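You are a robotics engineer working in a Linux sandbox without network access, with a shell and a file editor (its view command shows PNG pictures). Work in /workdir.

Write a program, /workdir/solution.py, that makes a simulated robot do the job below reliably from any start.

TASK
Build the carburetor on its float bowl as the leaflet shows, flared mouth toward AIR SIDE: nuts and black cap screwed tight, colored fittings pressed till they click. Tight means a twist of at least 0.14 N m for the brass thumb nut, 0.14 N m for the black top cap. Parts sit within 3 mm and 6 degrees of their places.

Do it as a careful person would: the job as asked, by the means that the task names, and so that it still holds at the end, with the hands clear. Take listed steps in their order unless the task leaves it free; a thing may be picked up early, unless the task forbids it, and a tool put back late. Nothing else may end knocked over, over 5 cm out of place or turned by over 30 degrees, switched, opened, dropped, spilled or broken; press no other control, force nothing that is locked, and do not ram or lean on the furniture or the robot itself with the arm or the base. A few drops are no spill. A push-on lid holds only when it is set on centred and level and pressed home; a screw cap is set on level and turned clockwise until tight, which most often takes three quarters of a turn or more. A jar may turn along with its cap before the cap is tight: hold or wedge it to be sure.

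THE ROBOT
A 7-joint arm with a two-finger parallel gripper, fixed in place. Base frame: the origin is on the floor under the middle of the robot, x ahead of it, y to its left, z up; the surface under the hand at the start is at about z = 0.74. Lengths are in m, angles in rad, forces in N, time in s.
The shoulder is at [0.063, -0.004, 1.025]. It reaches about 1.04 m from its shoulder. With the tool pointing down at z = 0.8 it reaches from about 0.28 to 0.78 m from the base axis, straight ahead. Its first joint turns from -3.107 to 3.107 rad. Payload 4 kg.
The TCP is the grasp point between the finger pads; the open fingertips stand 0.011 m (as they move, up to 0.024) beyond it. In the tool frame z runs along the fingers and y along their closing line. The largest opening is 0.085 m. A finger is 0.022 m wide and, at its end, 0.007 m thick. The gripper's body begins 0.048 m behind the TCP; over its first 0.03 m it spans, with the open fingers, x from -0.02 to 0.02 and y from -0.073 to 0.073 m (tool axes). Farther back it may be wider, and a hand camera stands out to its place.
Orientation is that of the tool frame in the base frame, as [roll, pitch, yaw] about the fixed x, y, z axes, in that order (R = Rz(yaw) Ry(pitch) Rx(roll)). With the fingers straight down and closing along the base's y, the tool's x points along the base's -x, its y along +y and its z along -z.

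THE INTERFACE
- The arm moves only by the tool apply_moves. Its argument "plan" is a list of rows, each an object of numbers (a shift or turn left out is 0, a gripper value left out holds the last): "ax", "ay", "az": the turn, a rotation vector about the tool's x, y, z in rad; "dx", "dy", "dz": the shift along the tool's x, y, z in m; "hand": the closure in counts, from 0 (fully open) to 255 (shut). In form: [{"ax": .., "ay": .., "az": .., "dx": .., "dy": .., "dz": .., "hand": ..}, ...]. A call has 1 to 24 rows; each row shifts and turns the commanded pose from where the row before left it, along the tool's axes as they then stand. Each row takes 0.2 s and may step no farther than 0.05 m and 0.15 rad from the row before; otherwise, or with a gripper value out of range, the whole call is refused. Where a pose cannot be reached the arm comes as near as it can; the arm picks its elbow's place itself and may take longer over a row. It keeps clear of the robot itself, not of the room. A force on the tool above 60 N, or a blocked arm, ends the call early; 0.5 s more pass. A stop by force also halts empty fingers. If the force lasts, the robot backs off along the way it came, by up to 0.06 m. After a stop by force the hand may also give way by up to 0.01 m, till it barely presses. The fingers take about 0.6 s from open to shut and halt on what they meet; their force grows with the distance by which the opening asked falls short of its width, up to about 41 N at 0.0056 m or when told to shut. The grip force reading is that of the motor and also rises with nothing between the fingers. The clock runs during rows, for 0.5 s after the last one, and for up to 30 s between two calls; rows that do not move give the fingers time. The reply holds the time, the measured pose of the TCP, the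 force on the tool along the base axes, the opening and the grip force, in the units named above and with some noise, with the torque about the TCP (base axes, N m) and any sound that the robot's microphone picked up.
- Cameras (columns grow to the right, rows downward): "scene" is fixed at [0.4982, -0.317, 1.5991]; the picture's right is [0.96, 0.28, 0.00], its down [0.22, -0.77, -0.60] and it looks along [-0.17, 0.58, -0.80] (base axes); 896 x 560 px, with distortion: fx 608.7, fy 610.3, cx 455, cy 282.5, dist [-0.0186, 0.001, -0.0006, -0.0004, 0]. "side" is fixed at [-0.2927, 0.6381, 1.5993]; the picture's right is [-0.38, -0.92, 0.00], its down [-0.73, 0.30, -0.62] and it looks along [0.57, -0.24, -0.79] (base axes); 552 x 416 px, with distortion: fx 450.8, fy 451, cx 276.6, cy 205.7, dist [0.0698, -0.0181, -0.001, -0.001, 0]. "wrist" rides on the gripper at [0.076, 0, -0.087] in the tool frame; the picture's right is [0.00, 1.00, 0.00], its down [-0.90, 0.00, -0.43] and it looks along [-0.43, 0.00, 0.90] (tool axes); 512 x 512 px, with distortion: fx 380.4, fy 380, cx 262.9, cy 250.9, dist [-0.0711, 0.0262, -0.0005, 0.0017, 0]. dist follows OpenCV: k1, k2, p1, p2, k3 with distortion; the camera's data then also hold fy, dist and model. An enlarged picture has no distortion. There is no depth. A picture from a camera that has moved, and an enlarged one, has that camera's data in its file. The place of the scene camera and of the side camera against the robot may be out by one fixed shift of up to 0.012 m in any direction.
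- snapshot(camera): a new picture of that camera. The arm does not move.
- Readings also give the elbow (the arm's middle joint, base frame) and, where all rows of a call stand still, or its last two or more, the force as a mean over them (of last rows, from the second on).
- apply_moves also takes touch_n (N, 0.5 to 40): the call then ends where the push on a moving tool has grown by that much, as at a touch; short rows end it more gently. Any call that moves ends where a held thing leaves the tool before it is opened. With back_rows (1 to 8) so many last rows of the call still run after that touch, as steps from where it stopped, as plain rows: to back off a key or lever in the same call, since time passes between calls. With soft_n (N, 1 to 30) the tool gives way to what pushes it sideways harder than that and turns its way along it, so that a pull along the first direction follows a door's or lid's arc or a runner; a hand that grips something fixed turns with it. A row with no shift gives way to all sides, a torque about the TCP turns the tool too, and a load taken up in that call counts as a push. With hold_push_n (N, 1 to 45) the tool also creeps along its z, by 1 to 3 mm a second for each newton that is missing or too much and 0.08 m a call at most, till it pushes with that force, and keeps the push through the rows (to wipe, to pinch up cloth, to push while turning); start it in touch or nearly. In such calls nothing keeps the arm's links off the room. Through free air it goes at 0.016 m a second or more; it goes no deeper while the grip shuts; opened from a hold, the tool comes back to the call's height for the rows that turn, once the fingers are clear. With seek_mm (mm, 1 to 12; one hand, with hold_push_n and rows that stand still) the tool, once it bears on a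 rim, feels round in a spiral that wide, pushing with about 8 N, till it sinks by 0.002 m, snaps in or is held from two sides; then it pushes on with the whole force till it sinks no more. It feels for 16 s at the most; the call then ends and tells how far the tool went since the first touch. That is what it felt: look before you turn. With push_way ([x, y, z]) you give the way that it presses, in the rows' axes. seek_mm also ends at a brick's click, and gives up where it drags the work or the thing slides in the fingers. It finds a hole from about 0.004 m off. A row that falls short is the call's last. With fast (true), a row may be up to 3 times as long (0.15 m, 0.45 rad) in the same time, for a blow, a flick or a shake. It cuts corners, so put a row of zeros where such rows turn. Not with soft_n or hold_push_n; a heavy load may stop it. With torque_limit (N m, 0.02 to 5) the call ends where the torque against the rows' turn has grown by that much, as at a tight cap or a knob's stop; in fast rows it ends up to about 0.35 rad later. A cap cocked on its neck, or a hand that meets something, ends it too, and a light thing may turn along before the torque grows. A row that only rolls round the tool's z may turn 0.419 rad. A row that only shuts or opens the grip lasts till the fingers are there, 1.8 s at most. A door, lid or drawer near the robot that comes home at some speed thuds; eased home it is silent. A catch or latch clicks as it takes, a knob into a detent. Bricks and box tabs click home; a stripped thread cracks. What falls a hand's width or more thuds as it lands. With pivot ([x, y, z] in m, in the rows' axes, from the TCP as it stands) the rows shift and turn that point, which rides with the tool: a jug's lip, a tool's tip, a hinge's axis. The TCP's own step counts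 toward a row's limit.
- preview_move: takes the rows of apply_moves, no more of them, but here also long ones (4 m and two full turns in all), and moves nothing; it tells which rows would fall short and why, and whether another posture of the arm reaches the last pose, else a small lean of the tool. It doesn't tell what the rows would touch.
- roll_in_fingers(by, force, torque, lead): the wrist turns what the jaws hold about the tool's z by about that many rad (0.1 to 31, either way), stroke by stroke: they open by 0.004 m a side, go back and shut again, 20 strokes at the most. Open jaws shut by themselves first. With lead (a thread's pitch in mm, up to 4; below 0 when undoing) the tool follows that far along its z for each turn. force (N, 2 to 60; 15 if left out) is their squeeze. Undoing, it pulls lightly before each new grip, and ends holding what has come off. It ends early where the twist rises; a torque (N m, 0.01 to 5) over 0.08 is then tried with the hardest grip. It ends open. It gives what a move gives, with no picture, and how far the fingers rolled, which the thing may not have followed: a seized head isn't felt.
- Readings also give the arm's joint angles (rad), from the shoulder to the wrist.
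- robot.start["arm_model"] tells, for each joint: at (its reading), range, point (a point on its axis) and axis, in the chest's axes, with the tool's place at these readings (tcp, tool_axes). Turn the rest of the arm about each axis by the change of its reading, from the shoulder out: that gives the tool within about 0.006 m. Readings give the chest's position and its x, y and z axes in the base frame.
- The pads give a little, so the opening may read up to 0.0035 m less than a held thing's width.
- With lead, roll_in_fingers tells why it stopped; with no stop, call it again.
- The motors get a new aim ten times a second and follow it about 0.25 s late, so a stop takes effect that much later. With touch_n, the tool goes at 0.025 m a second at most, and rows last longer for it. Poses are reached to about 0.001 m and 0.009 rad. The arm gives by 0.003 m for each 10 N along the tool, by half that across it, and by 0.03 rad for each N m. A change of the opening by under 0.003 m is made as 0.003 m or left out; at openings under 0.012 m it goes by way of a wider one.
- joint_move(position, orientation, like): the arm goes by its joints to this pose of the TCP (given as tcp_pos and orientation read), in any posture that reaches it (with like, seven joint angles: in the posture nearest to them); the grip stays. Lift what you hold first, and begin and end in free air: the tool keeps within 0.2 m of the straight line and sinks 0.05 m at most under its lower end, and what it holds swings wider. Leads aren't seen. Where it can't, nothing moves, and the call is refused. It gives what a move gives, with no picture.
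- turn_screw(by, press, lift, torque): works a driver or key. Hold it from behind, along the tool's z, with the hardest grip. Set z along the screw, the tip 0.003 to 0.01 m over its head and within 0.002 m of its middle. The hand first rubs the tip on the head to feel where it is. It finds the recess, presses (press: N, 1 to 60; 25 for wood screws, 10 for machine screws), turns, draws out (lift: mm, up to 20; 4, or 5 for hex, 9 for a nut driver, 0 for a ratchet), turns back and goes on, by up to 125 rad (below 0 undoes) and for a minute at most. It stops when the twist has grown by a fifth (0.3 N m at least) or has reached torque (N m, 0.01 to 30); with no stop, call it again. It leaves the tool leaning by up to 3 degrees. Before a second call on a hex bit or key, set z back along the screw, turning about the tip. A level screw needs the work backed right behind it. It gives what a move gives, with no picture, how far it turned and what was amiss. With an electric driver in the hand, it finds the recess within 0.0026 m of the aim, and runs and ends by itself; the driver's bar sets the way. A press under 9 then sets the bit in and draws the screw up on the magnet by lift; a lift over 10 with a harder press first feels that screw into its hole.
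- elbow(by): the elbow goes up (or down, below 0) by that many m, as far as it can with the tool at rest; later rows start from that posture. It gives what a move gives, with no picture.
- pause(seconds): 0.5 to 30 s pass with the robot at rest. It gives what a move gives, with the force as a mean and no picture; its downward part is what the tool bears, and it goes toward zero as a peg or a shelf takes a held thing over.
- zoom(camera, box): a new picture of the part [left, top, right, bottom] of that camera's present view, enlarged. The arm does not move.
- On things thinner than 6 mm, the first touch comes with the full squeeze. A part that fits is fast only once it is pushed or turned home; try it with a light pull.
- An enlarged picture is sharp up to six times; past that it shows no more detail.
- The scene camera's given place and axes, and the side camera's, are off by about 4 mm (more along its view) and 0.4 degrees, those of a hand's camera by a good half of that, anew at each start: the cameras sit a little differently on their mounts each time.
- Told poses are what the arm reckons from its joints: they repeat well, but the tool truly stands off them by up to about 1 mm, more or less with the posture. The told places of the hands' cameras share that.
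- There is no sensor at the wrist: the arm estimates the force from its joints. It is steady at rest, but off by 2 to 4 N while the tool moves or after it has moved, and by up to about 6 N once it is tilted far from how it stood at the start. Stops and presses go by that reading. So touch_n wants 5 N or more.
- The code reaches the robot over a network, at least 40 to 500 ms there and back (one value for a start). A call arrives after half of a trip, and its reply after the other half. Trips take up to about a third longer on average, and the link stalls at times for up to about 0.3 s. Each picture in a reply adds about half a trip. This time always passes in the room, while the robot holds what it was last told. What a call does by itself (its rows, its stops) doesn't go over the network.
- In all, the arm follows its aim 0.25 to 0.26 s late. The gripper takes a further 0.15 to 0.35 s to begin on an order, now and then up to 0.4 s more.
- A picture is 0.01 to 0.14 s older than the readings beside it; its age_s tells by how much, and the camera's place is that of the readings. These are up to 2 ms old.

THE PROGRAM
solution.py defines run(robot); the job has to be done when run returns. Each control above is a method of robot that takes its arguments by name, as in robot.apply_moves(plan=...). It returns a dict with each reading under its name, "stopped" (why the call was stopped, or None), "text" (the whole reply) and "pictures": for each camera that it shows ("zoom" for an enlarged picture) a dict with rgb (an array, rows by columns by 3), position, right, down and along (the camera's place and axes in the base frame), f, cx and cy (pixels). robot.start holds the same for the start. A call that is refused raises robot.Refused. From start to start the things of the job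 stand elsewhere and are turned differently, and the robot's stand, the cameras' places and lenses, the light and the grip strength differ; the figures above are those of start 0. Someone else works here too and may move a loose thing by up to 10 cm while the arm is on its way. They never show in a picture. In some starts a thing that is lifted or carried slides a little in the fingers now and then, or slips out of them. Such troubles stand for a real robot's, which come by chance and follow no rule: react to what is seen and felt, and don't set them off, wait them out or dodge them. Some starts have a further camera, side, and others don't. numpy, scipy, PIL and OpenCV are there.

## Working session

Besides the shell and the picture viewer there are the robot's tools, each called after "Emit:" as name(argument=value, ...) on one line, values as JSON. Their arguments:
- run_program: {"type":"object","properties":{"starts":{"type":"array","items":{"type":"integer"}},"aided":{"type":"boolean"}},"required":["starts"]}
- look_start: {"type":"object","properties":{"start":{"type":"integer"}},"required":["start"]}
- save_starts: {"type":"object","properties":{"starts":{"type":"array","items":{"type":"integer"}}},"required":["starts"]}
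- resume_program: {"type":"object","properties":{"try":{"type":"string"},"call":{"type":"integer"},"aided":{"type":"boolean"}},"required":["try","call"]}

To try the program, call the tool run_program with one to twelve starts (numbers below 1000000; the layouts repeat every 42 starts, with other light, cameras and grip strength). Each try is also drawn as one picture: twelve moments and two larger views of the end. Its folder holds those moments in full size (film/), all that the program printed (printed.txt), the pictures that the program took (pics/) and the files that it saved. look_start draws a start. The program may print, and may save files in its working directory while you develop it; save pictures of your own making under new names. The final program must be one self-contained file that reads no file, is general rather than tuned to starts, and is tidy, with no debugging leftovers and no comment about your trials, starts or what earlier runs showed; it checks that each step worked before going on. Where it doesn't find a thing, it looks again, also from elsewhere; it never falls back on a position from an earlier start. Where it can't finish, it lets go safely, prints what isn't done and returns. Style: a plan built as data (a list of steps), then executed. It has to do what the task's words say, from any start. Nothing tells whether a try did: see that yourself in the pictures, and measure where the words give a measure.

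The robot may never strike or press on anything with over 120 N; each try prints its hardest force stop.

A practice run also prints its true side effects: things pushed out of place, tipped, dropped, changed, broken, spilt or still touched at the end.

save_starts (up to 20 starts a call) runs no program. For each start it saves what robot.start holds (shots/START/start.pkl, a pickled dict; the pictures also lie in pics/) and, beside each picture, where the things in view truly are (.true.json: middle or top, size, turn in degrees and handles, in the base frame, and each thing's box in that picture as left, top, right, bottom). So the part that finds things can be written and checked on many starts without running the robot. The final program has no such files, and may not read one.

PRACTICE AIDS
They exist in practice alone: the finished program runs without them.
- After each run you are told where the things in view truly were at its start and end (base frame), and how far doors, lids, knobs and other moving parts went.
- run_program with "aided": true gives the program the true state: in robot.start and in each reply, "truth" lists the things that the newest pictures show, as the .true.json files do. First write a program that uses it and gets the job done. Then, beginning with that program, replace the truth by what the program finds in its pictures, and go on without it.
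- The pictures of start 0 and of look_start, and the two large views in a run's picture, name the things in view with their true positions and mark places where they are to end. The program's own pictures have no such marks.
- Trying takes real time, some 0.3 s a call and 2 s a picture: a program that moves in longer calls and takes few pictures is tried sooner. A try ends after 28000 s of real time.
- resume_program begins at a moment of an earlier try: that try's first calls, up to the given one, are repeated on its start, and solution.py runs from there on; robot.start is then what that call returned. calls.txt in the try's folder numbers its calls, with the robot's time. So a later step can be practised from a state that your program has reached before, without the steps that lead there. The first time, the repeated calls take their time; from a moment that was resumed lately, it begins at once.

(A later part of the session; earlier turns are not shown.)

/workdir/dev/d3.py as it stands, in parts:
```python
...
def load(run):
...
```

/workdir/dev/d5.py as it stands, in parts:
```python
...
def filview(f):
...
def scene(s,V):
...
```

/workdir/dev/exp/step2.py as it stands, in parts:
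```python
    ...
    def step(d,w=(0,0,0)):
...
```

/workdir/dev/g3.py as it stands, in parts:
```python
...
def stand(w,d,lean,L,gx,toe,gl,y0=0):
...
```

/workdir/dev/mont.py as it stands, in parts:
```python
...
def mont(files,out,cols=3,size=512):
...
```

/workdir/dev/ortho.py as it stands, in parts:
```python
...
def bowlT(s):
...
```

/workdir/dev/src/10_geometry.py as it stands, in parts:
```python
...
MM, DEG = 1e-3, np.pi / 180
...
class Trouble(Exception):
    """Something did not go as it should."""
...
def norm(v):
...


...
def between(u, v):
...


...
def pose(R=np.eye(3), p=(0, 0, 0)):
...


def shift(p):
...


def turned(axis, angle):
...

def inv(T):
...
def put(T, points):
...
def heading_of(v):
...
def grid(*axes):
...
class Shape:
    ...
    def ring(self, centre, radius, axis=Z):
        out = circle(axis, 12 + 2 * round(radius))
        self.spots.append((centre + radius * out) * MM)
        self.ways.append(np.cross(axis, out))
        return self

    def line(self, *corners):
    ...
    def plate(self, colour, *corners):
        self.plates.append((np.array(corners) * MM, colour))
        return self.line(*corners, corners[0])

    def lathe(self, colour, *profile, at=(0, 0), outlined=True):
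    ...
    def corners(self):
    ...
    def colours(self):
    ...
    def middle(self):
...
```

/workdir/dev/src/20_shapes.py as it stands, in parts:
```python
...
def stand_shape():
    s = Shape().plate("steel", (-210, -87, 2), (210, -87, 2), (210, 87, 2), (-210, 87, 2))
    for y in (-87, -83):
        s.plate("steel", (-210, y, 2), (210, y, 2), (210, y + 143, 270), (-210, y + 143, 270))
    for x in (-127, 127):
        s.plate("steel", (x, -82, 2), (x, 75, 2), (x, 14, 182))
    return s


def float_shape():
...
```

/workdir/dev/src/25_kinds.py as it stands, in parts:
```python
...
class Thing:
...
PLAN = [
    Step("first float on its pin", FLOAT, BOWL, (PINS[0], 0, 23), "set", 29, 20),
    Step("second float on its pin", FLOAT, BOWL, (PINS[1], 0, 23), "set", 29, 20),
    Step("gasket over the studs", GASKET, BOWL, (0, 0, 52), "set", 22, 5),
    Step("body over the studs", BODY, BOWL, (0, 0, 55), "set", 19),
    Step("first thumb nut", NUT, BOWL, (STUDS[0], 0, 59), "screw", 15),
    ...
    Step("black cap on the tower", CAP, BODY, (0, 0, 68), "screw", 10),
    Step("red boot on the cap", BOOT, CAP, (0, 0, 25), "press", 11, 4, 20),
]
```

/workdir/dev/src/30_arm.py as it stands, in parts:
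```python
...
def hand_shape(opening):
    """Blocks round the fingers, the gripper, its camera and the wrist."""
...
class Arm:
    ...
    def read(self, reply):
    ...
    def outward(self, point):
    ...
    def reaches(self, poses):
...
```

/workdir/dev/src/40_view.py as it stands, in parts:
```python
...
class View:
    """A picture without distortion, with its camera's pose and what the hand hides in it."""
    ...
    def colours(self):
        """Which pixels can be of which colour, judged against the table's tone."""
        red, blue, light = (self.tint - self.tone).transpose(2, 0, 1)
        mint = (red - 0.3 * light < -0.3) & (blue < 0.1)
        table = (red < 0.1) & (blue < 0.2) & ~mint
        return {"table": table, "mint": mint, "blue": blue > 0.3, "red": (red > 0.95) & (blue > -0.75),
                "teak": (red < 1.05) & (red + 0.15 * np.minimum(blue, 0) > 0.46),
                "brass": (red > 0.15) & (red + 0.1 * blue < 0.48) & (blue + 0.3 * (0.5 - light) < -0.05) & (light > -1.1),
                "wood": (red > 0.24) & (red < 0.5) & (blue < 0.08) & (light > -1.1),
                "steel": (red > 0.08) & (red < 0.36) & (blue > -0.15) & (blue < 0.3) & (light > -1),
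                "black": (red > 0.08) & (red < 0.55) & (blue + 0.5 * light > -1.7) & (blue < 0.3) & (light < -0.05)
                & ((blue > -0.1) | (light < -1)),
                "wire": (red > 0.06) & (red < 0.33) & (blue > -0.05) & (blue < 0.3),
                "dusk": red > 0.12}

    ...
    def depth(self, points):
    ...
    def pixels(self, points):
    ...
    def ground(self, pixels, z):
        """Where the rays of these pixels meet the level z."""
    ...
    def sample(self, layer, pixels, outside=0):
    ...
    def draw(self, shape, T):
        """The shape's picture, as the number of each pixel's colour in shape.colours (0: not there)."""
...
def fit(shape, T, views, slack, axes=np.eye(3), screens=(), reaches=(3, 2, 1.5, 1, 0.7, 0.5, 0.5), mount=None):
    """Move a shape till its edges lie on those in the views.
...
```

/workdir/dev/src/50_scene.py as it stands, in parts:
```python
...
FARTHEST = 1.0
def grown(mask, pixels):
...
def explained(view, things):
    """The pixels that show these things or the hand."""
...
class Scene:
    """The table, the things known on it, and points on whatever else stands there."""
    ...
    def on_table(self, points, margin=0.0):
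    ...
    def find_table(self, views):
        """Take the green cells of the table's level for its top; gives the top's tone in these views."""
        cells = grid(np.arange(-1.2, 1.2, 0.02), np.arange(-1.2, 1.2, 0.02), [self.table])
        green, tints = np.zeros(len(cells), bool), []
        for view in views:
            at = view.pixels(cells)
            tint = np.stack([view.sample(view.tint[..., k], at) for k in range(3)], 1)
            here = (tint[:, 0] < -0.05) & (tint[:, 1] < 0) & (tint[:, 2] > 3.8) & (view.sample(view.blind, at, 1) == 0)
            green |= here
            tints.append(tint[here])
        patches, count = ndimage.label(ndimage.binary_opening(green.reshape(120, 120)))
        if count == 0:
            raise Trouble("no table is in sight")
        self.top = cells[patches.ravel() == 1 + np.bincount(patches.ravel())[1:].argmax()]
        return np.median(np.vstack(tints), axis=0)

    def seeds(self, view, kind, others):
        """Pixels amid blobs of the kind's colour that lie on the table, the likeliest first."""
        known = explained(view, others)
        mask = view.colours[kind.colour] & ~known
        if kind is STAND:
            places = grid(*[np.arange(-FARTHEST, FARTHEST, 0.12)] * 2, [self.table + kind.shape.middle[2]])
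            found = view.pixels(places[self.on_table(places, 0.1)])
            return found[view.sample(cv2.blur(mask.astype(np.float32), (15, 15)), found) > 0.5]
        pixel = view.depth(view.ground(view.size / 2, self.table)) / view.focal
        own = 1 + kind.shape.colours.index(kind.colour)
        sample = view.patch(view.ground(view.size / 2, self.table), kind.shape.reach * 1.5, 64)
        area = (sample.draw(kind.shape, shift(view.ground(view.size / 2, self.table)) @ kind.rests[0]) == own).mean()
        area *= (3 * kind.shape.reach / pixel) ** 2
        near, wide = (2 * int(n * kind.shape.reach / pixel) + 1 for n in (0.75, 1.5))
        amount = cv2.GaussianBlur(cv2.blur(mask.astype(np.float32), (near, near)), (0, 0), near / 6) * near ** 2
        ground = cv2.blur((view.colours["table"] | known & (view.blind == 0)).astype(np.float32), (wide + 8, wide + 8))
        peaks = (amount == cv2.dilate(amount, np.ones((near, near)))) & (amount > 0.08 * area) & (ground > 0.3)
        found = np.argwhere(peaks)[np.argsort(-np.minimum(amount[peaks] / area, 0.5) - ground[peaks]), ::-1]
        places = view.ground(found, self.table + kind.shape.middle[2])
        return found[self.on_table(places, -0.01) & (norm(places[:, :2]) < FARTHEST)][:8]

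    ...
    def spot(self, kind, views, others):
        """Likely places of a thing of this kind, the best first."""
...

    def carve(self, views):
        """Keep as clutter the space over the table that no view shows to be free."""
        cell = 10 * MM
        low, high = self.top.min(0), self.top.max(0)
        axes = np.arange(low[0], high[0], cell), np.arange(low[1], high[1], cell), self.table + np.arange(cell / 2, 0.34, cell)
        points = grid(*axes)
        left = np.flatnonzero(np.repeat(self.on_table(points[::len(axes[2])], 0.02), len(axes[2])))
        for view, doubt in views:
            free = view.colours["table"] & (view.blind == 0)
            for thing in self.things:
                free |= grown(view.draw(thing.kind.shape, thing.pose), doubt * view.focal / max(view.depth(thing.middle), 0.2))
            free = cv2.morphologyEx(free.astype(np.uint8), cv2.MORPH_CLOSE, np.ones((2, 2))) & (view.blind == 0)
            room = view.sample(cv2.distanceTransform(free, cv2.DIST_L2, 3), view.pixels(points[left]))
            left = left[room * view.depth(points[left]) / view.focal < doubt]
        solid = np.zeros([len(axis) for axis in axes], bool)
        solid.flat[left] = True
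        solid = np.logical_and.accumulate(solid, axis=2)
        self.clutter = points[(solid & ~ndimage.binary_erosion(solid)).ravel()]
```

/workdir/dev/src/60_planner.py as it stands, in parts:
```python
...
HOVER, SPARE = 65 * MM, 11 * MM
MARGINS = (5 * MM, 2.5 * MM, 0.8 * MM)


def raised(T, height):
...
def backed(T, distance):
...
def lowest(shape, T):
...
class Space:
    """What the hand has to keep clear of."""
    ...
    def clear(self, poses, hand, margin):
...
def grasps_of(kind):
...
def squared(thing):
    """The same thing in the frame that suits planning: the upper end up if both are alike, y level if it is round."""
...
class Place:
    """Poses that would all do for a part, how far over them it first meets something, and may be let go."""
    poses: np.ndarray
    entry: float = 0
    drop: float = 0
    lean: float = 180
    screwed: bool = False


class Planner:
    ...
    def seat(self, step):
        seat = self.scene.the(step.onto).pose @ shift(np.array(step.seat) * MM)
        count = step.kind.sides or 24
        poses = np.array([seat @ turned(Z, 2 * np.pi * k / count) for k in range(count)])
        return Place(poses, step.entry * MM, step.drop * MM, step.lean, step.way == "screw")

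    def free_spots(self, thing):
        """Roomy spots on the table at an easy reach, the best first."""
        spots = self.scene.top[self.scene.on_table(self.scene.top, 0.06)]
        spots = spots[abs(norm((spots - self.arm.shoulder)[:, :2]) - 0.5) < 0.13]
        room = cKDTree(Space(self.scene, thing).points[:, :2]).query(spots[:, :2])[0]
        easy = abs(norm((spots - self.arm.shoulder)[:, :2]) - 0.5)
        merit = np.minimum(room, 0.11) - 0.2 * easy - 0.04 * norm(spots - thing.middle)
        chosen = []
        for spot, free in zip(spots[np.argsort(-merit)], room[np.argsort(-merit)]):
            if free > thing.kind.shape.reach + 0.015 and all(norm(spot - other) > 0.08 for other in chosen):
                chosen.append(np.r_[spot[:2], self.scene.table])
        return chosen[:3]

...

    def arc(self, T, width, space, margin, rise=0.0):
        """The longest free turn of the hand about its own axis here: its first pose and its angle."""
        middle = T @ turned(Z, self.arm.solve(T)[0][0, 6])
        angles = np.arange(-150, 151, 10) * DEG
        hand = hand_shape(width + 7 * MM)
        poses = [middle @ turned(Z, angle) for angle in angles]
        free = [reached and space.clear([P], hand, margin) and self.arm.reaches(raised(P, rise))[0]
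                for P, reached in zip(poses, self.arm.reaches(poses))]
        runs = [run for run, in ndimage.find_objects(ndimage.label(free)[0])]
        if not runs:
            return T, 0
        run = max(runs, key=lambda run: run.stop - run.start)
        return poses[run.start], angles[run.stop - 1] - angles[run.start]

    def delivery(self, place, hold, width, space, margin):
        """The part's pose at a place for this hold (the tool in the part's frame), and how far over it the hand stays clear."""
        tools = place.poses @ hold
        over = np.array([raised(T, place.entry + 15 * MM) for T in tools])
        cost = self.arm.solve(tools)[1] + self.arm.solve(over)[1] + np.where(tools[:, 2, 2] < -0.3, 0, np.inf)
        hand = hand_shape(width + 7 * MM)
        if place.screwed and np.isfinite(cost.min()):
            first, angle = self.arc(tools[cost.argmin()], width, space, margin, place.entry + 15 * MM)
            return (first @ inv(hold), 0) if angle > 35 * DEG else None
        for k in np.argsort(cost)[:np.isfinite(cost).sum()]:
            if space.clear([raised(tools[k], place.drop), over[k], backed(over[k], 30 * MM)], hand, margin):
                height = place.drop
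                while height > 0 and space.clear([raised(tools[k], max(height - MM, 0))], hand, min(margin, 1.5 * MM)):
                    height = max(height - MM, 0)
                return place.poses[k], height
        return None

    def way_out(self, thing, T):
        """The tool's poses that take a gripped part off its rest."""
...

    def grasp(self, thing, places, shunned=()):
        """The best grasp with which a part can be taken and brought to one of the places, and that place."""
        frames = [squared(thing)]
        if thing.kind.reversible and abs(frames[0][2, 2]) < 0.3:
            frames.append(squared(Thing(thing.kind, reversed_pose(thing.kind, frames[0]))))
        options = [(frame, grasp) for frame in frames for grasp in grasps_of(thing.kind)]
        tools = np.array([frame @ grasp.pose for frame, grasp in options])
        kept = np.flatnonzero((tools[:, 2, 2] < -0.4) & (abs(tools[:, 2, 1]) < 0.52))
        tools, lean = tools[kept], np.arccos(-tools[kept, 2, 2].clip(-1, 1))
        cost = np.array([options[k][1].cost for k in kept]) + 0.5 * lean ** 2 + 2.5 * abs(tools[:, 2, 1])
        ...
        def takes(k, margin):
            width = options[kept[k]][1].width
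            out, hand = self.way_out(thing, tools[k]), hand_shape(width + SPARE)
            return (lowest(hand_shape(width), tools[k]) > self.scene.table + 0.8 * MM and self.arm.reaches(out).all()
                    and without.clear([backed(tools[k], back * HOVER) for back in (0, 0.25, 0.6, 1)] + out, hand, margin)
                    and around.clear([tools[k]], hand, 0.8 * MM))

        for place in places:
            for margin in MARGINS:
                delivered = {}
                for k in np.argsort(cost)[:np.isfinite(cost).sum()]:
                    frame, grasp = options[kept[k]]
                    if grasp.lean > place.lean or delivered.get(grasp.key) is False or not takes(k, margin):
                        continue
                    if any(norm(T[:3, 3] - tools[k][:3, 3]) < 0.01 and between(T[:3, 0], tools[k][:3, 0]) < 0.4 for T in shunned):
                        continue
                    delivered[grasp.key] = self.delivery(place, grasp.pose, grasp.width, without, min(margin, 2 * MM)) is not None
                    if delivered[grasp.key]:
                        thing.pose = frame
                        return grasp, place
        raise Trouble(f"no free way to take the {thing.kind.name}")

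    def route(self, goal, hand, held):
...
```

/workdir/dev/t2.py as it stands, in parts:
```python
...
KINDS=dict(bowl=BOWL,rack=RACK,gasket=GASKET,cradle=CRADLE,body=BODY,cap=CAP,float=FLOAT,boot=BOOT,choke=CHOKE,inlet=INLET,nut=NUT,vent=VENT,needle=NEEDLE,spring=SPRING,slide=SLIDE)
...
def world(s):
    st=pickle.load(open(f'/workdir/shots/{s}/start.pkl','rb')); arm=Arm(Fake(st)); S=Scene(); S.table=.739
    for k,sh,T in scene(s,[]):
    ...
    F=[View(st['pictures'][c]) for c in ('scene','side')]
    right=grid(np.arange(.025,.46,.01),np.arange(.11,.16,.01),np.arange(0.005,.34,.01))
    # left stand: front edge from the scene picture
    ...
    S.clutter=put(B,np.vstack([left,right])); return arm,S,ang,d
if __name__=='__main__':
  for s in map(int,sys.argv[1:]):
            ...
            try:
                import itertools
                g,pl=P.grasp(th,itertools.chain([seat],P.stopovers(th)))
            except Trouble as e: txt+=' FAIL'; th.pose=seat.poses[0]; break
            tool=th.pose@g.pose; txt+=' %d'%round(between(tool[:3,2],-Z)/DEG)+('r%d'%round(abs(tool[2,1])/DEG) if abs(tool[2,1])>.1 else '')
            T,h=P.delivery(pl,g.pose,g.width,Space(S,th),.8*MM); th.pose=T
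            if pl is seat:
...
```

```bash
cd /workdir/dev; cat > t4.py <<'E'
from d5 import *
import time
for run in sys.argv[1:]:
    s=int(run.split('start')[1]); B=bowlT(s)
    if run.startswith('011'): D=load(run); V=D['survey']; F=D['fixed']
    else: V=[filview(f) for f in sorted(glob.glob(f'/workdir/runs/{run}/pics/*wrist.png'))[1:]]; F=[]
    S=Scene(); S.table=.739
    st=pickle.load(open(f'/workdir/shots/{s}/start.pkl','rb')); F=F[:1] or [View(st['pictures'][c]) for c in ('scene',)]
    for v in F: v.tone=S.find_table([v])
    top=S.top; tone=S.find_table(V); S.top=np.vstack([top,S.top])
    for v in V: v.tone=tone
    txt=''; t0=time.time()
    for n in range(2):
        c=S.spot(STAND,V+F,S.things)
        if not c: txt+=' NONE'; continue
        for t in c[:4]: t.pose,t.met=fit(STAND.shape,t.pose,V,(30,30,0,0,0,5),reaches=(30,30,20,20,10,10,5,3,2))
        txt+='\n'+' '.join('%.2f %.2f %s %.0f;'%(t.score,t.met,np.round((inv(B)@t.pose)[:2,3]*1000),heading_of((inv(B)@t.pose)[:3,0])/DEG) for t in c[:4])
        S.things.append(max(c[:4],key=lambda t:t.met))
    print(run,'%.1fs'%(time.time()-t0),txt)
E
python3 t4.py 011_start2 011_start29 010_start{17,20,22,3,9}; python3 - <<'E'
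from d5 import *
for s in (4,23):
    S=Scene(); st=pickle.load(open(f'/workdir/shots/{s}/start.pkl','rb')); v=View(st['pictures']['scene']); v.tone=S.find_table([v]); print(v.tone,len(S.top),S.top.min(0),S.top.max(0),v.colours['steel'].mean())
mont([f'/workdir/shots/{s}/pics/000_scene.png' for s in (4,23)],'a.png',2,600)
E
```

```text
011_start2 3.8s 
0.87 0.88 [-285.  196.] 4; 0.87 0.88 [-285.  196.] 4; 0.87 0.88 [-285.  196.] 4; 0.71 0.58 [-212.  201.] 4;
0.63 0.47 [241. 213.] 180; 0.63 0.51 [241. 213.] 180; 0.63 0.50 [241. 213.] 180; 0.45 0.25 [166. 228.] -7;
011_start29 3.3s 
0.81 0.91 [-269.  237.] 5; 0.81 0.91 [-269.  237.] 5; 0.81 0.91 [-269.  237.] 5; 0.81 0.91 [-269.  237.] 5;
0.75 0.51 [241. 211.] -180; 0.75 0.51 [241. 211.] -180; 0.75 0.52 [241. 211.] -180; 0.75 0.51 [241. 211.] -180;
010_start17 2.8s 
0.61 0.37 [-207.  353.] 124; 0.61 0.35 [-211.  361.] 123; 0.60 0.42 [-226.  312.] -25; 0.56 0.47 [245. 221.] 178;
0.61 0.41 [-181.  338.] -44; 0.61 0.34 [-227.  244.] 178; 0.61 0.43 [-222.  307.] -23; 0.61 0.41 [-217.  374.] 122;
010_start20 3.2s 
0.76 0.99 [-202.  291.] -1; 0.76 0.99 [-202.  291.] -1; 0.76 0.99 [-202.  291.] -1; 0.76 0.99 [-202.  291.] -1;
0.65 0.53 [157. 209.] 180; 0.65 0.79 [241. 209.] -180; 0.65 0.53 [157. 209.] 180; 0.63 0.80 [241. 209.] -180;
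010_start22 1.9s 
0.79 0.86 [-245.  203.] -2; 0.79 0.86 [-245.  203.] -2; 0.78 0.85 [-245.  203.] -2; 0.78 0.88 [-246.  203.] -2;
0.57 0.83 [245. 214.] -180; 0.54 0.83 [245. 214.] -180; 0.54 0.82 [245. 214.] -180; 0.53 0.40 [148. 215.] 180;
010_start3 2.0s 
0.73 1.00 [-267.  255.] 5; 0.71 1.00 [-255.  256.] 5; 0.62 0.24 [-325.  272.] 31; 0.58 0.62 [160. 212.] 180;
0.58 0.63 [160. 212.] 180; 0.50 0.75 [244. 212.] -180; 0.40 0.29 [ 73. 100.] -146; 0.35 0.32 [176.  81.] -133;
010_start9 3.3s 
0.83 0.46 [-272.  233.] -4; 0.83 0.43 [-274.  233.] -4; 0.83 0.42 [-277.  233.] -4; 0.83 0.45 [-277.  233.] -4;
0.80 0.39 [241. 223.] 178; 0.80 0.39 [241. 223.] 178; 0.80 0.39 [241. 224.] 178; 0.80 0.38 [242. 224.] 178;
[-0.183 -0.163  4.886] 847 [-0.1  -0.06  0.74] [0.88 0.82 0.74] 0.28138950892857145
[-0.161 -0.174  5.009] 862 [-0.1   0.08  0.74] [0.86 0.96 0.74] 0.3031628667091837
```

```bash
cd /workdir/dev; python3 - <<'E'
p='src/10_geometry.py'; s=open(p).read()
s=s.replace("        return self.line(*corners, corners[0])\n","        return self\n")
open(p,'w').write(s)
p='src/20_shapes.py'; s=open(p).read()
s=s.replace('''(x, 14, 182))
    return s
''','''(x, 14, 182))
    s.line((-210, -87, 2), (210, -87, 2)).line((-210, -80, 2), (-210, 87, 2), (210, 87, 2), (210, -80, 2))
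    return s.line((-210, -87, 2), (-210, 56, 270), (210, 56, 270), (210, -87, 2))
''')
open(p,'w').write(s)
p='src/50_scene.py'; s=open(p).read()
s=s.replace("places[self.on_table(places, 0.1)]","places[self.on_table(places, -0.05)]")
open(p,'w').write(s)
p='t4.py'; s=open(p).read()
s=s.replace("        for t in c[:4]: t.pose","        c=[Thing(STAND,t.pose@shift(dx*X)@turned(Z,a*DEG),t.score) for t in c[:3] for dx,a in ((0,0),(.08,0),(-.08,0),(0,15),(0,-15))]\n        for t in c: t.pose").replace("        txt+='\\n'","        c.sort(key=lambda t:-t.met)\n        txt+='\\n'").replace("c[:4])\n        S.","c[:3])\n        S.")
open(p,'w').write(s)
E
python3 t4.py 011_start2 011_start29 010_start{17,20,22,3,9}; python3 - <<'E'
from d5 import *
fs=sorted(glob.glob(f'/workdir/runs/010_start17/pics/*wrist.png'))[1:]
mont(fs[:7]+['/workdir/shots/17/pics/000_scene.png'],'a.png',4,400)
E
```

```text
011_start2 6.9s 
0.87 0.83 [-285.  196.] 4; 0.87 0.83 [-285.  196.] 4; 0.87 0.82 [-285.  196.] 4;
0.63 0.74 [241. 212.] -180; 0.63 0.74 [241. 212.] -180; 0.63 0.73 [241. 212.] -180;
011_start29 5.4s 
0.81 0.89 [-269.  237.] 5; 0.81 0.89 [-269.  237.] 5; 0.81 0.89 [-269.  237.] 5;
0.75 0.74 [241. 211.] -180; 0.75 0.74 [241. 211.] -180; 0.75 0.74 [241. 211.] -180;
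010_start17 4.2s 
0.61 0.45 [-217.  363.] 109; 0.61 0.43 [-267.  426.] 128; 0.61 0.43 [-213.  359.] 138;
0.57 0.64 [160. 214.] -180; 0.57 0.61 [319. 215.] 180; 0.57 0.57 [319. 215.] 180;
010_start20 4.1s 
0.76 1.00 [-202.  291.] -1; 0.76 1.00 [-202.  291.] -1; 0.76 1.00 [-202.  291.] -1;
0.65 1.00 [240. 209.] -180; 0.65 1.00 [240. 209.] -180; 0.65 1.00 [240. 209.] -180;
010_start22 3.0s 
0.79 0.89 [-244.  203.] -2; 0.79 0.89 [-244.  203.] -2; 0.79 0.89 [-244.  203.] -2;
0.57 0.95 [329. 214.] -180; 0.54 0.94 [329. 214.] -180; 0.54 0.94 [329. 214.] -180;
010_start3 3.8s 
0.73 1.00 [-255.  256.] 5; 0.73 1.00 [-255.  256.] 5; 0.73 0.99 [-263.  255.] 5;
0.59 0.98 [243. 212.] -180; 0.58 0.98 [243. 212.] -180; 0.59 0.97 [243. 212.] -180;
010_start9 4.5s 
0.83 0.58 [-279.  235.] -13; 0.83 0.50 [-360.  239.] -5; 0.83 0.49 [-274.  235.] -12;
0.81 0.54 [316. 217.] -179; 0.81 0.54 [316. 217.] -179; 0.81 0.53 [316. 217.] -179;
```

View /workdir/dev/a.png

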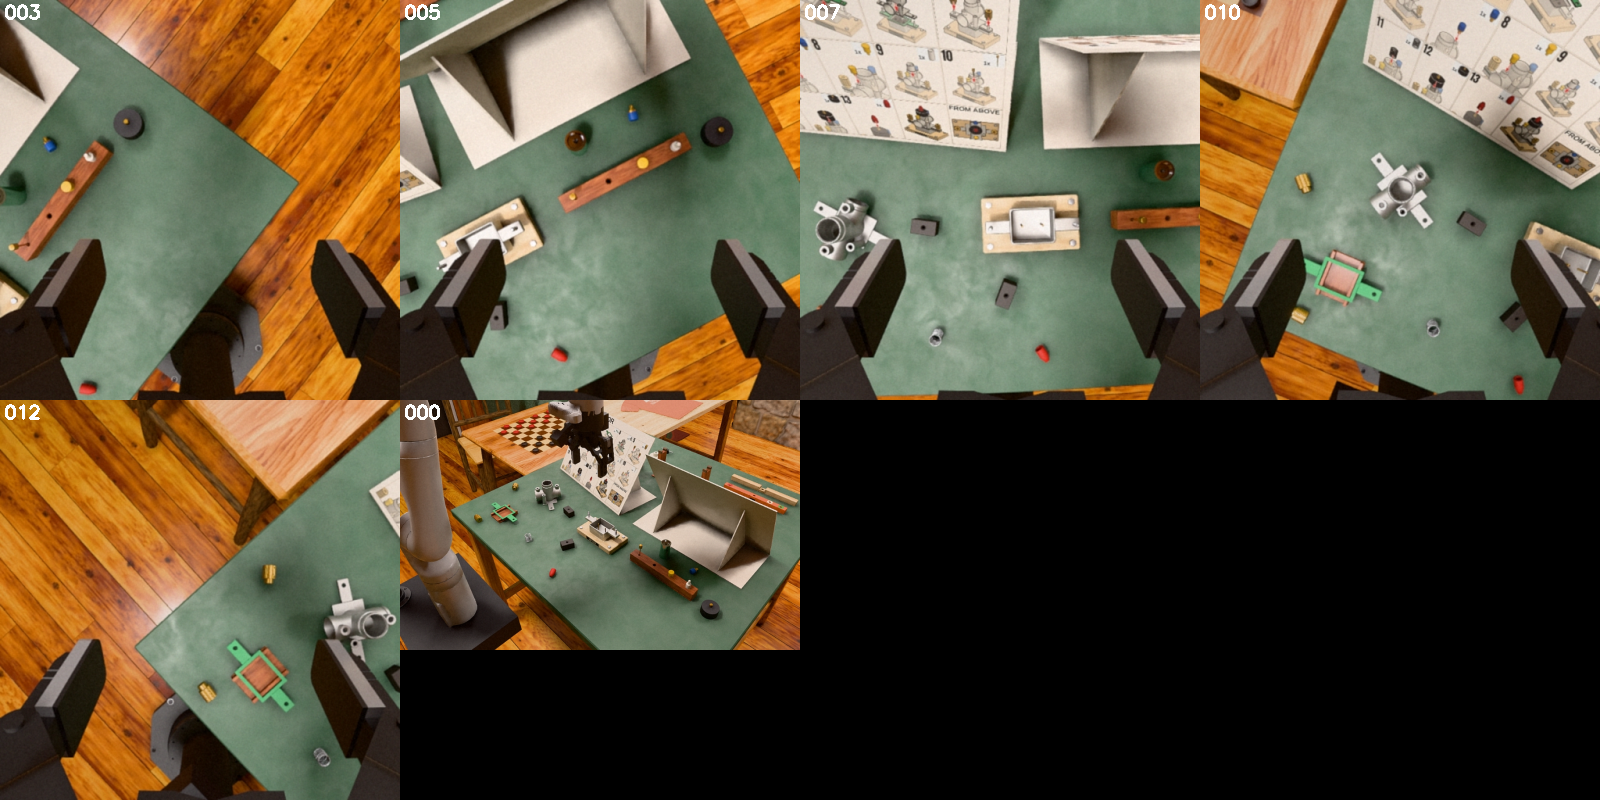

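```bash
cd /workdir/dev; python3 - <<'E'
p='src/50_scene.py'; s=open(p).read()
a=s.index("        if kind is STAND:"); b=s.index("        pixel = view.depth(view.ground(view.size / 2")
s=s[:a]+s[b:]
s=s.replace('''    def carve(self, views):''','''    def find_stand(self, views):
        """The pose in which a leaflet stand covers most of what is white and least of the bare table."""
        cell, axis = 15 * MM, np.arange(-1.2, 1.2, 15 * MM)
        levels = np.array([2, 60, 130, 200, 270]) * MM
        points = grid(axis, axis, self.table + levels)
        white, seen, bare = 0, 1, 0
        for view in views:
            at = view.pixels(points)
            white = white + view.sample(view.colours["steel"] & ~explained(view, self.things), at)
            bare = bare + view.sample(~grown(~view.colours["table"], 3), at)
            seen = seen + view.sample(view.blind == 0, at)
        evidence = np.where(bare > 0, -1, white / seen).astype(np.float32).reshape(len(axis), len(axis), -1)
        skin = STAND.shape.skin
        skin = np.vstack([skin[abs(skin[:, 2] - z) < 3 * MM][::20 if z < 0.01 else 3] for z in levels])
        layers, best = abs(skin[:, 2:] - levels).argmin(1), (-np.inf,)
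        for angle in np.arange(0, 360, 4) * DEG:
            steps = np.round(put(turned(Z, angle), skin)[:, :2] / cell).astype(int) + 16
            stencil = np.zeros((33, 33, len(levels)), np.float32)
            np.add.at(stencil, (*steps.T, layers), 1 / len(skin))
            score = sum(cv2.matchTemplate(evidence[..., k], stencil[..., k], cv2.TM_CCORR) for k in range(len(levels)))
            best = max(best, (score.max(), angle, *np.unravel_index(score.argmax(), score.shape)))
        score, angle, i, j = best
        return Thing(STAND, shift((axis[i + 16], axis[j + 16], self.table)) @ turned(Z, angle), score, False)

    def carve(self, views):''')
open(p,'w').write(s)
p='t4.py'; s=open(p).read()
a=s.index("        c=S.spot(STAND"); b=s.index("    print(run,")
s=s[:a]+'''        t=S.find_stand(V+F); txt+=' | %.2f %s %.0f'%(t.score,np.round((inv(B)@t.pose)[:2,3]*1000),heading_of((inv(B)@t.pose)[:3,0])/DEG)
        t.pose,m=fit(STAND.shape,t.pose,V,(15,15,0,0,0,4),reaches=(20,20,10,10,5,3,2)); txt+=' > %.2f %s %.0f'%(m,np.round((inv(B)@t.pose)[:2,3]*1000),heading_of((inv(B)@t.pose)[:3,0])/DEG)
        S.things.append(t)
'''.replace("range(2)","range(3)")+s[b:]
s=s.replace("range(2)","range(3)")
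open(p,'w').write(s)
E
python3 t4.py 011_start2 011_start29 010_start{17,20,22,3,9}
```

```text
011_start2 1.0s  | 0.68 [-303.  226.] 173 > 0.34 [-303.  228.] 173 | 0.50 [238. 216.] 177 > 0.64 [241. 211.] 180 | 0.41 [ 154. -569.] 9 > 0.26 [ 156. -573.] 8
011_start29 0.9s  | 0.64 [-293.  279.] 166 > 0.25 [-297.  281.] 167 | 0.55 [232. 219.] 178 > 0.79 [241. 210.] -180 | 0.40 [-908. -471.] -10 > 0.33 [-909. -472.] -12
010_start17 0.7s  | 0.55 [-213.  319.] 134 > 0.35 [-214.  316.] 135 | 0.42 [222. 199.] 170 > 0.29 [216. 200.] 171 | 0.30 [-993. -146.] -26 > 0.39 [-990. -148.] -26
010_start20 0.6s  | 0.50 [-199.  346.] 161 > 0.46 [-194.  347.] 159 | 0.41 [-443. -619.] -3 > 0.00 [-443. -619.] -3 | 0.40 [204. 218.] 161 > 0.17 [212. 218.] 162
010_start22 0.6s  | 0.55 [-262.  240.] 157 > 0.31 [-265.  242.] 157 | 0.37 [-358.  441.] -47 > 0.25 [-359.  435.] -45 | 0.35 [226. 218.] -179 > 0.98 [244. 213.] 180
010_start3 0.6s  | 0.51 [-268.  296.] 169 > 0.38 [-277.  297.] 171 | 0.44 [-1053.  -404.] -167 > 0.00 [-1053.  -404.] -167 | 0.36 [220. 211.] 165 > 0.20 [212. 213.] 169
010_start9 0.6s  | 0.56 [238. 216.] -175 > 0.56 [241. 215.] -179 | 0.55 [-271.  237.] -7 > 0.48 [-277.  234.] -4 | 0.38 [ 769. -484.] 173 > 0.44 [ 755. -495.] 168
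```

```bash
cd /workdir/dev; python3 - <<'E'
p='src/50_scene.py'; s=open(p).read()
a=s.index("    def find_stand"); b=s.index("    def carve(")
s=s[:a]+'''    def find_stand(self, views, steady):
        """A leaflet stand whose edges show in the steady views and which covers no bare table, or None."""
        found = []
        for guess in self.spot(STAND, views, self.things)[:6:2]:
            for aside, angle in ((0, 0), (80, 0), (-80, 0), (0, 15), (0, -15)):
                T, met = fit(STAND.shape, guess.pose @ shift(aside * MM * X) @ turned(Z, angle * DEG), steady,
                             (30, 30, 0, 0, 0, 5), reaches=(30, 30, 20, 20, 10, 10, 5, 3, 2))
                bare = np.concatenate([view.colours["table"][(view.draw(STAND.shape, T) > 0) & (view.blind == 0)] for view in steady])
                found.append(Thing(STAND, T, met - 10 * bare.sum() / (len(bare) + 1), False))
        return max((stand for stand in found if stand.score > 0.45), key=lambda stand: stand.score, default=None)

'''+s[b:]
s=s.replace('''        mask = view.colours[kind.colour] & ~known
''','''        mask = view.colours[kind.colour] & ~known
        if kind is STAND:
            places = grid(*[np.arange(-FARTHEST, FARTHEST, 0.12)] * 2, [self.table + kind.shape.middle[2]])
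            found = view.pixels(places[self.on_table(places, -0.05)])
            return found[view.sample(cv2.blur(mask.astype(np.float32), (15, 15)), found) > 0.5]
''')
open(p,'w').write(s)
p='t4.py'; s=open(p).read()
a=s.index("        t=S.find_stand"); b=s.index("    print(run,")
s=s[:a]+'''        t=S.find_stand(V+F,V)
        if t is None: txt+=' none'; break
        txt+=' | %.2f %s %.0f'%(t.score,np.round((inv(B)@t.pose)[:2,3]*1000),heading_of((inv(B)@t.pose)[:3,0])/DEG)
        S.things.append(t)
'''+s[b:]
open(p,'w').write(s)
E
python3 t4.py 011_start2 011_start29 010_start{17,20,22,3,9}
```

```text
011_start2 10.0s  | 0.81 [-285.  196.] 4 | 0.69 [241. 212.] -180 none
011_start29 6.5s  | 0.87 [-269.  237.] 5 | 0.65 [241. 211.] -180 none
010_start17 5.8s  | 0.66 [245. 214.] -180 | 0.62 [-229.  243.] 171 | 0.73 [-342.  529.] 170
010_start20 5.5s  | 1.00 [-202.  291.] -1 | 1.00 [240. 209.] -180 | 0.66 [-787.  130.] -103
010_start22 4.1s  | 0.89 [-244.  203.] -2 | 0.87 [329. 214.] -180 none
010_start3 4.9s  | 1.00 [-255.  256.] 5 | 0.98 [243. 212.] -180 none
010_start9 5.8s  | 0.51 [-279.  235.] -13 | 0.53 [240. 216.] -179 none
```

```bash
cd /workdir/dev; python3 - <<'E'
p='src/50_scene.py'; s=open(p).read()
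s=s.replace('''                bare = np.concatenate([view.colours["table"][(view.draw(STAND.shape, T) > 0) & (view.blind == 0)] for view in steady])
''','''                bare = np.concatenate([view.colours["no paper"][(view.draw(STAND.shape, T) > 0) & (view.blind == 0)] for view in steady])
''')
open(p,'w').write(s)
p='src/40_view.py'; s=open(p).read()
s=s.replace('''                "dusk": red > 0.12}''','''                "dusk": red > 0.12, "no paper": table | (red > 0.6) & (light > -0.8)}''')
open(p,'w').write(s)
E
python3 t4.py 011_start2 011_start29 010_start{17,20,22,3,9}
```

```text
011_start2 9.5s  | 0.79 [-285.  196.] 4 | 0.67 [241. 212.] -180 none
011_start29 6.5s  | 0.86 [-269.  237.] 5 | 0.58 [241. 211.] -180 none
010_start17 5.8s  | 0.66 [245. 214.] -180 | 0.61 [-229.  243.] 171 | 0.73 [-342.  529.] 170
010_start20 5.7s  | 0.92 [-202.  291.] -1 | 1.00 [240. 209.] -180 | 0.45 [-787.  130.] -103
010_start22 4.3s  | 0.86 [-244.  203.] -2 | 0.87 [329. 214.] -180 none
010_start3 5.1s  | 0.95 [-255.  256.] 5 | 0.98 [243. 212.] -180 none
010_start9 6.4s  | 0.48 [-279.  235.] -13 | 0.53 [240. 216.] -179 none
```

```bash
cd /workdir/dev; python3 - <<'E'
p='t2.py'; s=open(p).read()
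a=s.index("    right=grid("); b=s.index("if __name__")
s=s[:a]+'''    S.things.append(Thing(STAND,B@shift((.241,.212,0))@turned(Z,np.pi),1,False))
    v=F[0]; top=S.top; v.tone=S.find_table([v]); S.top=top
    t=next((t for t in S.spot(STAND,[v],S.things) if abs(heading_of((inv(B)@t.pose)[:3,0]))<.5),None)
    L=inv(B)@t.pose if t else shift((-.255,.23,0)); S.things.append(Thing(STAND,B@L,1,False))
    return arm,S,heading_of(L[:3,0]),L[1,3]
'''+s[b:]
open(p,'w').write(s)
p='src/60_planner.py'; s=open(p).read()
a=s.index("    def free_spots"); b=s.index("    def arc(")
s=s[:a]+'''    def free_spots(self, thing, reach):
        """Roomy spots on the table at about this reach, the best first."""
        spots = self.scene.top[self.scene.on_table(self.scene.top, 0.06)]
        off = abs(norm((spots - self.arm.shoulder)[:, :2]) - reach)
        spots, off = spots[off < 0.13], off[off < 0.13]
        room = cKDTree(Space(self.scene, thing).points[:, :2]).query(spots[:, :2])[0]
        order = np.argsort(0.3 * off + 0.03 * norm(spots - thing.middle) - np.minimum(room, 0.11))
        chosen = []
        for spot, free in zip(spots[order], room[order]):
            if free > thing.kind.shape.reach + 0.015 and all(norm(spot - other) > 0.08 for other in chosen):
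                chosen.append(np.r_[spot[:2], self.scene.table])
        return chosen[:4]

    def upright_places(self, thing):
        """Places to stand a part up, the best first."""
        kind, rack = thing.kind, self.scene.the(RACK)
        for number in (1, 2, 3) if 0 < kind.peg < 20 else (0,) if kind.peg else ():
            hole = self.scene.hole(number)
            if all(norm((other.middle - hole)[:2]) > 15 * MM for other in self.scene.things if other is not rack):
                yield Place(shift(hole - kind.peg * MM * Z) @ AROUND, kind.peg * MM, 0.5 * kind.peg * MM, onto=rack)
        for spot in self.free_spots(thing, 0.5) if UPRIGHT in kind.tilts else ():
            yield Place(shift(spot) @ AROUND @ kind.rests[0])

    def lying_places(self, thing):
        """Places to lay a part down from which it can be stood up."""
        kind = thing.kind
        rests = [rest for rest in kind.rests if abs(rest[2, 2]) < 0.5]
        for rest, spot, aside in product(rests, self.free_spots(thing, 0.6), (0, -45, 45, -90, 90)):
            T = shift(spot) @ turned(Z, self.arm.outward(spot) + np.pi + aside * DEG - heading_of(rest[:3, 2])) @ rest
            present, thing.pose = thing.pose, T
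            onward = self.grasp(thing, self.upright_places(thing), MARGINS[:1])
            thing.pose = present
            if onward:
                yield Place(T @ AROUND if kind.sides == 0 else T[None])

'''+s[b:]
s=s.replace("MARGINS = (5 * MM, 2.5 * MM, 0.8 * MM)\n","MARGINS = (5 * MM, 2.5 * MM, 0.8 * MM)\nAROUND = np.array([turned(Z, k * 15 * DEG) for k in range(24)])\n")
s=s.replace("    screwed: bool = False\n","    screwed: bool = False\n    onto: Thing = None\n")
s=s.replace('''        seat = self.scene.the(step.onto).pose @ shift(np.array(step.seat) * MM)
        count = step.kind.sides or 24
        poses = np.array([seat @ turned(Z, 2 * np.pi * k / count) for k in range(count)])
        return Place(poses, step.entry * MM, step.drop * MM, step.lean, step.way == "screw")
''','''        onto = self.scene.the(step.onto)
        poses = onto.pose @ shift(np.array(step.seat) * MM) @ AROUND[::24 // (step.kind.sides or 24)]
        return Place(poses, step.entry * MM, step.drop * MM, step.lean, step.way == "screw", onto)
''')
s=s.replace('''    def grasp(self, thing, places, shunned=()):
        """The best grasp with which a part can be taken and brought to one of the places, and that place."""''','''    def grasp(self, thing, places, margins=MARGINS):
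        """The best grasp with which a part can be taken and brought to one of the places, and that place; or None."""''')
s=s.replace("            for margin in MARGINS:\n                delivered","            for margin in margins:\n                delivered")
s=s.replace('''                    if any(norm(T[:3, 3] - tools[k][:3, 3]) < 0.01 and between(T[:3, 0], tools[k][:3, 0]) < 0.4 for T in shunned):
                        continue
''','')
s=s.replace('''        raise Trouble(f"no free way to take the {thing.kind.name}")
''','''        return None
''')
open(p,'w').write(s)
p='t2.py'; s=open(p).read()
a=s.index("            try:\n"); b=s.index("            tool=th.pose@g.pose")
s=s[:a]+'''            import itertools
            r=P.grasp(th,itertools.chain([seat],P.upright_places(th),P.lying_places(th)))
            if r is None: txt+=' FAIL'; th.pose=seat.poses[0]; break
            g,pl=r
'''+s[b:]
open(p,'w').write(s)
E
(timeout 560 python3 t2.py $(seq 0 2 29) > o1.txt 2>&1 &) ; timeout 560 python3 t2.py $(seq 1 2 29) > o2.txt 2>&1; sleep 10; cat o1.txt o2.txt | sed 's/float 0h16|//g; s/gaske 0|//; s/body 0|//; s/inlet 0|//; s/cap 0|//; s/slide 0h19|//; s/needl 0h10|//; s/sprin 0|//; s/cap 0a300|//'
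```

```text
0 -0 0.222 nut 30U 0a100|nut 0L 30U 0a90|plung 13L 32U 0|boot FAIL 56s
2 5 0.201 nut FAIL|nut 0L 30U 0a90|plung 32U 0|sprin 15U 0|boot FAIL 61s
4 10 0.234 nut 30U 0a90|nut 33r15U 0a90|plung 2L 32U 0|cap 15U 0a300|boot FAIL 49s
6 -0 0.223 nut 0L 30U 0a90|nut 33r15U 0a90|inlet 15|plung 47U 0|boot FAIL 50s
8 -0 0.197 nut 30U 0a90|nut 0L 30U 0a90|plung 32U 0|boot FAIL 51s
10 -0 0.236 body 0U 0U 0U 0U LOOP|nut 30U 0a300|nut 30U 0a300|plung 32U 0|boot FAIL 45s
12 2 0.258 nut 30U 0a90|nut 0L 30U 0a90|inlet 15|plung FAIL|boot FAIL 63s
14 -0 0.229 nut 30U 0a90|nut 30U 0a90|plung 32U 0|boot FAIL 39s
16 7 0.219 nut 30U 0a100|nut 30U 0a90|plung 2L 32U 0|boot FAIL 44s
18 -12 0.242 float 15U 0h16|nut 0L 30U 0a90|nut 30U 0a90|plung 2L 32U 0|boot FAIL 54s
1 7 0.234 nut 30U 0a100|nut 30U 0a90|plung 13L 32U 0|sprin 15U 0|boot FAIL 61s
3 5 0.250 nut 0L 30U 0a90|nut 30U 0a90|inlet 15|plung FAIL|boot FAIL 74s
5 2 0.160 float 30U 0h16|nut 0L 33r15U 0a90|nut 30U 0a90|plung 32U 0|boot FAIL 57s
7 -0 0.266 nut 30U 0a100|nut 30U 0a90|plung 47U 0|slide 15U 0h19|boot FAIL 40s
9 -8 0.236 nut 33r15U 0a90|nut 30U 0a90|plung 2L 32U 0|boot FAIL 47s
11 2 0.251 float 15U 0h16|nut 30U 0a90|nut 30U 0a90|plung 32U 0|boot FAIL 41s
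13 5 0.236 nut 60U 0a100|nut 33r15U 0a90|plung 2L 32U 0|boot FAIL 46s
15 -18 0.257 nut 30U 0a90|nut 0L 30U 0a90|plung 32U 0|sprin 15U 0|boot FAIL 51s
17 -25 0.309 nut 33r15U 0a100|nut 0L 30U 0a90|plung 17L 32U 0|boot FAIL 52s
19 2 0.216 nut 30U 0a90|nut 30U 0a90|plung 32U 0|boot FAIL 42s
```

```bash
cd /workdir/dev; pkill -f t2.py; sed -i 's/"press", 11, 4, 20)/"press", 11, 4, 60)/' src/25_kinds.py; cat > t3.py <<'E'
from t2 import *
from collections import Counter
for a in sys.argv[1:]:
    s,k=a.split(':'); s=int(s); K=KINDS[k]
    arm,S,ang,d=world(s); P=Planner(arm,S); B=S.things[0].pose
    for step in PLAN:
        th=next(t for t in S.things if t.kind is step.kind and t.loose)
        if step.kind is K and (k!='nut' or 1): break
        th.pose=P.seat(step).poses[0]; th.loose=False
    print(a,th.middle,'r %.2f'%norm((th.middle-arm.shoulder)[:2]),put(inv(B),th.middle),B[:3,:3].T@th.pose[:3,2],'bowl r %.2f'%norm((B[:3,3]-arm.shoulder)[:2]),'robot',put(inv(B),arm.shoulder)[:2])
    fr=squared(th); sp=Space(S,th); ar=Space(S); pl=P.seat(step); C=Counter()
    for g in grasps_of(K):
        T=fr@g.pose
        if T[2,2]>-.4 or abs(T[2,1])>.52: continue
        h=hand_shape(g.width+SPARE)
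        if min(lowest(hand_shape(g.width),T),lowest(h,T))<S.table+.8*MM: continue
        r='reach' if not arm.reaches([T]).all() else 'hov' if not arm.reaches([backed(T,HOVER)]+P.way_out(th,T)).all() else None
        if r is None:
            r=next((o.kind.name[-5:] for o in S.things if (lambda q:(setattr(sp,'points',put(o.pose,o.kind.shape.skin)),not sp.clear([T,backed(T,HOVER)],h,.8*MM))[1])(0)),None)
        if r is None: r='deliv' if g.lean<=pl.lean and P.delivery(pl,g.pose,g.width,Space(S,th),.8*MM) is None else 'OK'
        C[(g.lean,r)]+=1
    print(' ',' '.join('%d:%s=%d'%(*k,v) for k,v in sorted(C.items())))
E
python3 t3.py 10:body 2:nut 3:choke 12:choke 2:boot
```

```text
10:body [0.379 0.453 0.778] r 0.55 [-0.165 -0.013  0.039] [0. 0. 1.] bowl r 0.56 robot [-0.071 -0.559]
  0:deliv=10 0:reach=10 15:OK=30 15:reach=10 30:hov=10 30:reach=30 45:reach=208 60:reach=132
2:nut [0.316 0.434 0.75 ] r 0.50 [-0.047 -0.071  0.011] [ 0.559 -0.829  0.   ] bowl r 0.56 robot [ 0.079 -0.559]
  30:reach=10 45:reach=78 60: body=2 60: bowl=6 60:OK=4 60:reach=66 75: body=38 75: bowl=12 75:reach=6 90: body=64 90: bowl=37 90:asket=4 90:hov=11 90:reach=4 105: body=22 105: bowl=26 105:asket=10 120: body=4 120: bowl=56 120:asket=1 120:hov=6 120:reach=5 135:reach=70 150:reach=9
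3:choke [0.815 0.203 0.747] r 0.78 [0.419 0.019 0.008] [-0.984  0.174 -0.035] bowl r 0.66 robot [ 0.029 -0.658]
  45:reach=18 60:reach=20 75:reach=28 90:reach=48 105:reach=28 120:reach=20 135:reach=18
12:choke [ 0.836 -0.011  0.747] r 0.78 [ 0.436 -0.018  0.008] [ 0.515 -0.857 -0.035] bowl r 0.57 robot [-0.121 -0.559]
  45:reach=18 60:reach=20 75:reach=28 90:reach=48 105:reach=28 120:reach=20 135:reach=18
2:boot [0.479 0.576 0.747] r 0.71 [-0.032  0.145  0.008] [-0.259 -0.966  0.   ] bowl r 0.56 robot [ 0.079 -0.559]
  45:reach=26 60: body=13 60:OK=1 60:deliv=4 60:stand=8 75:OK=1 75:p cap=2 75:stand=33 90:hov=16 90:reach=4 90:stand=36 105:reach=36 120:reach=26 135:reach=26
```

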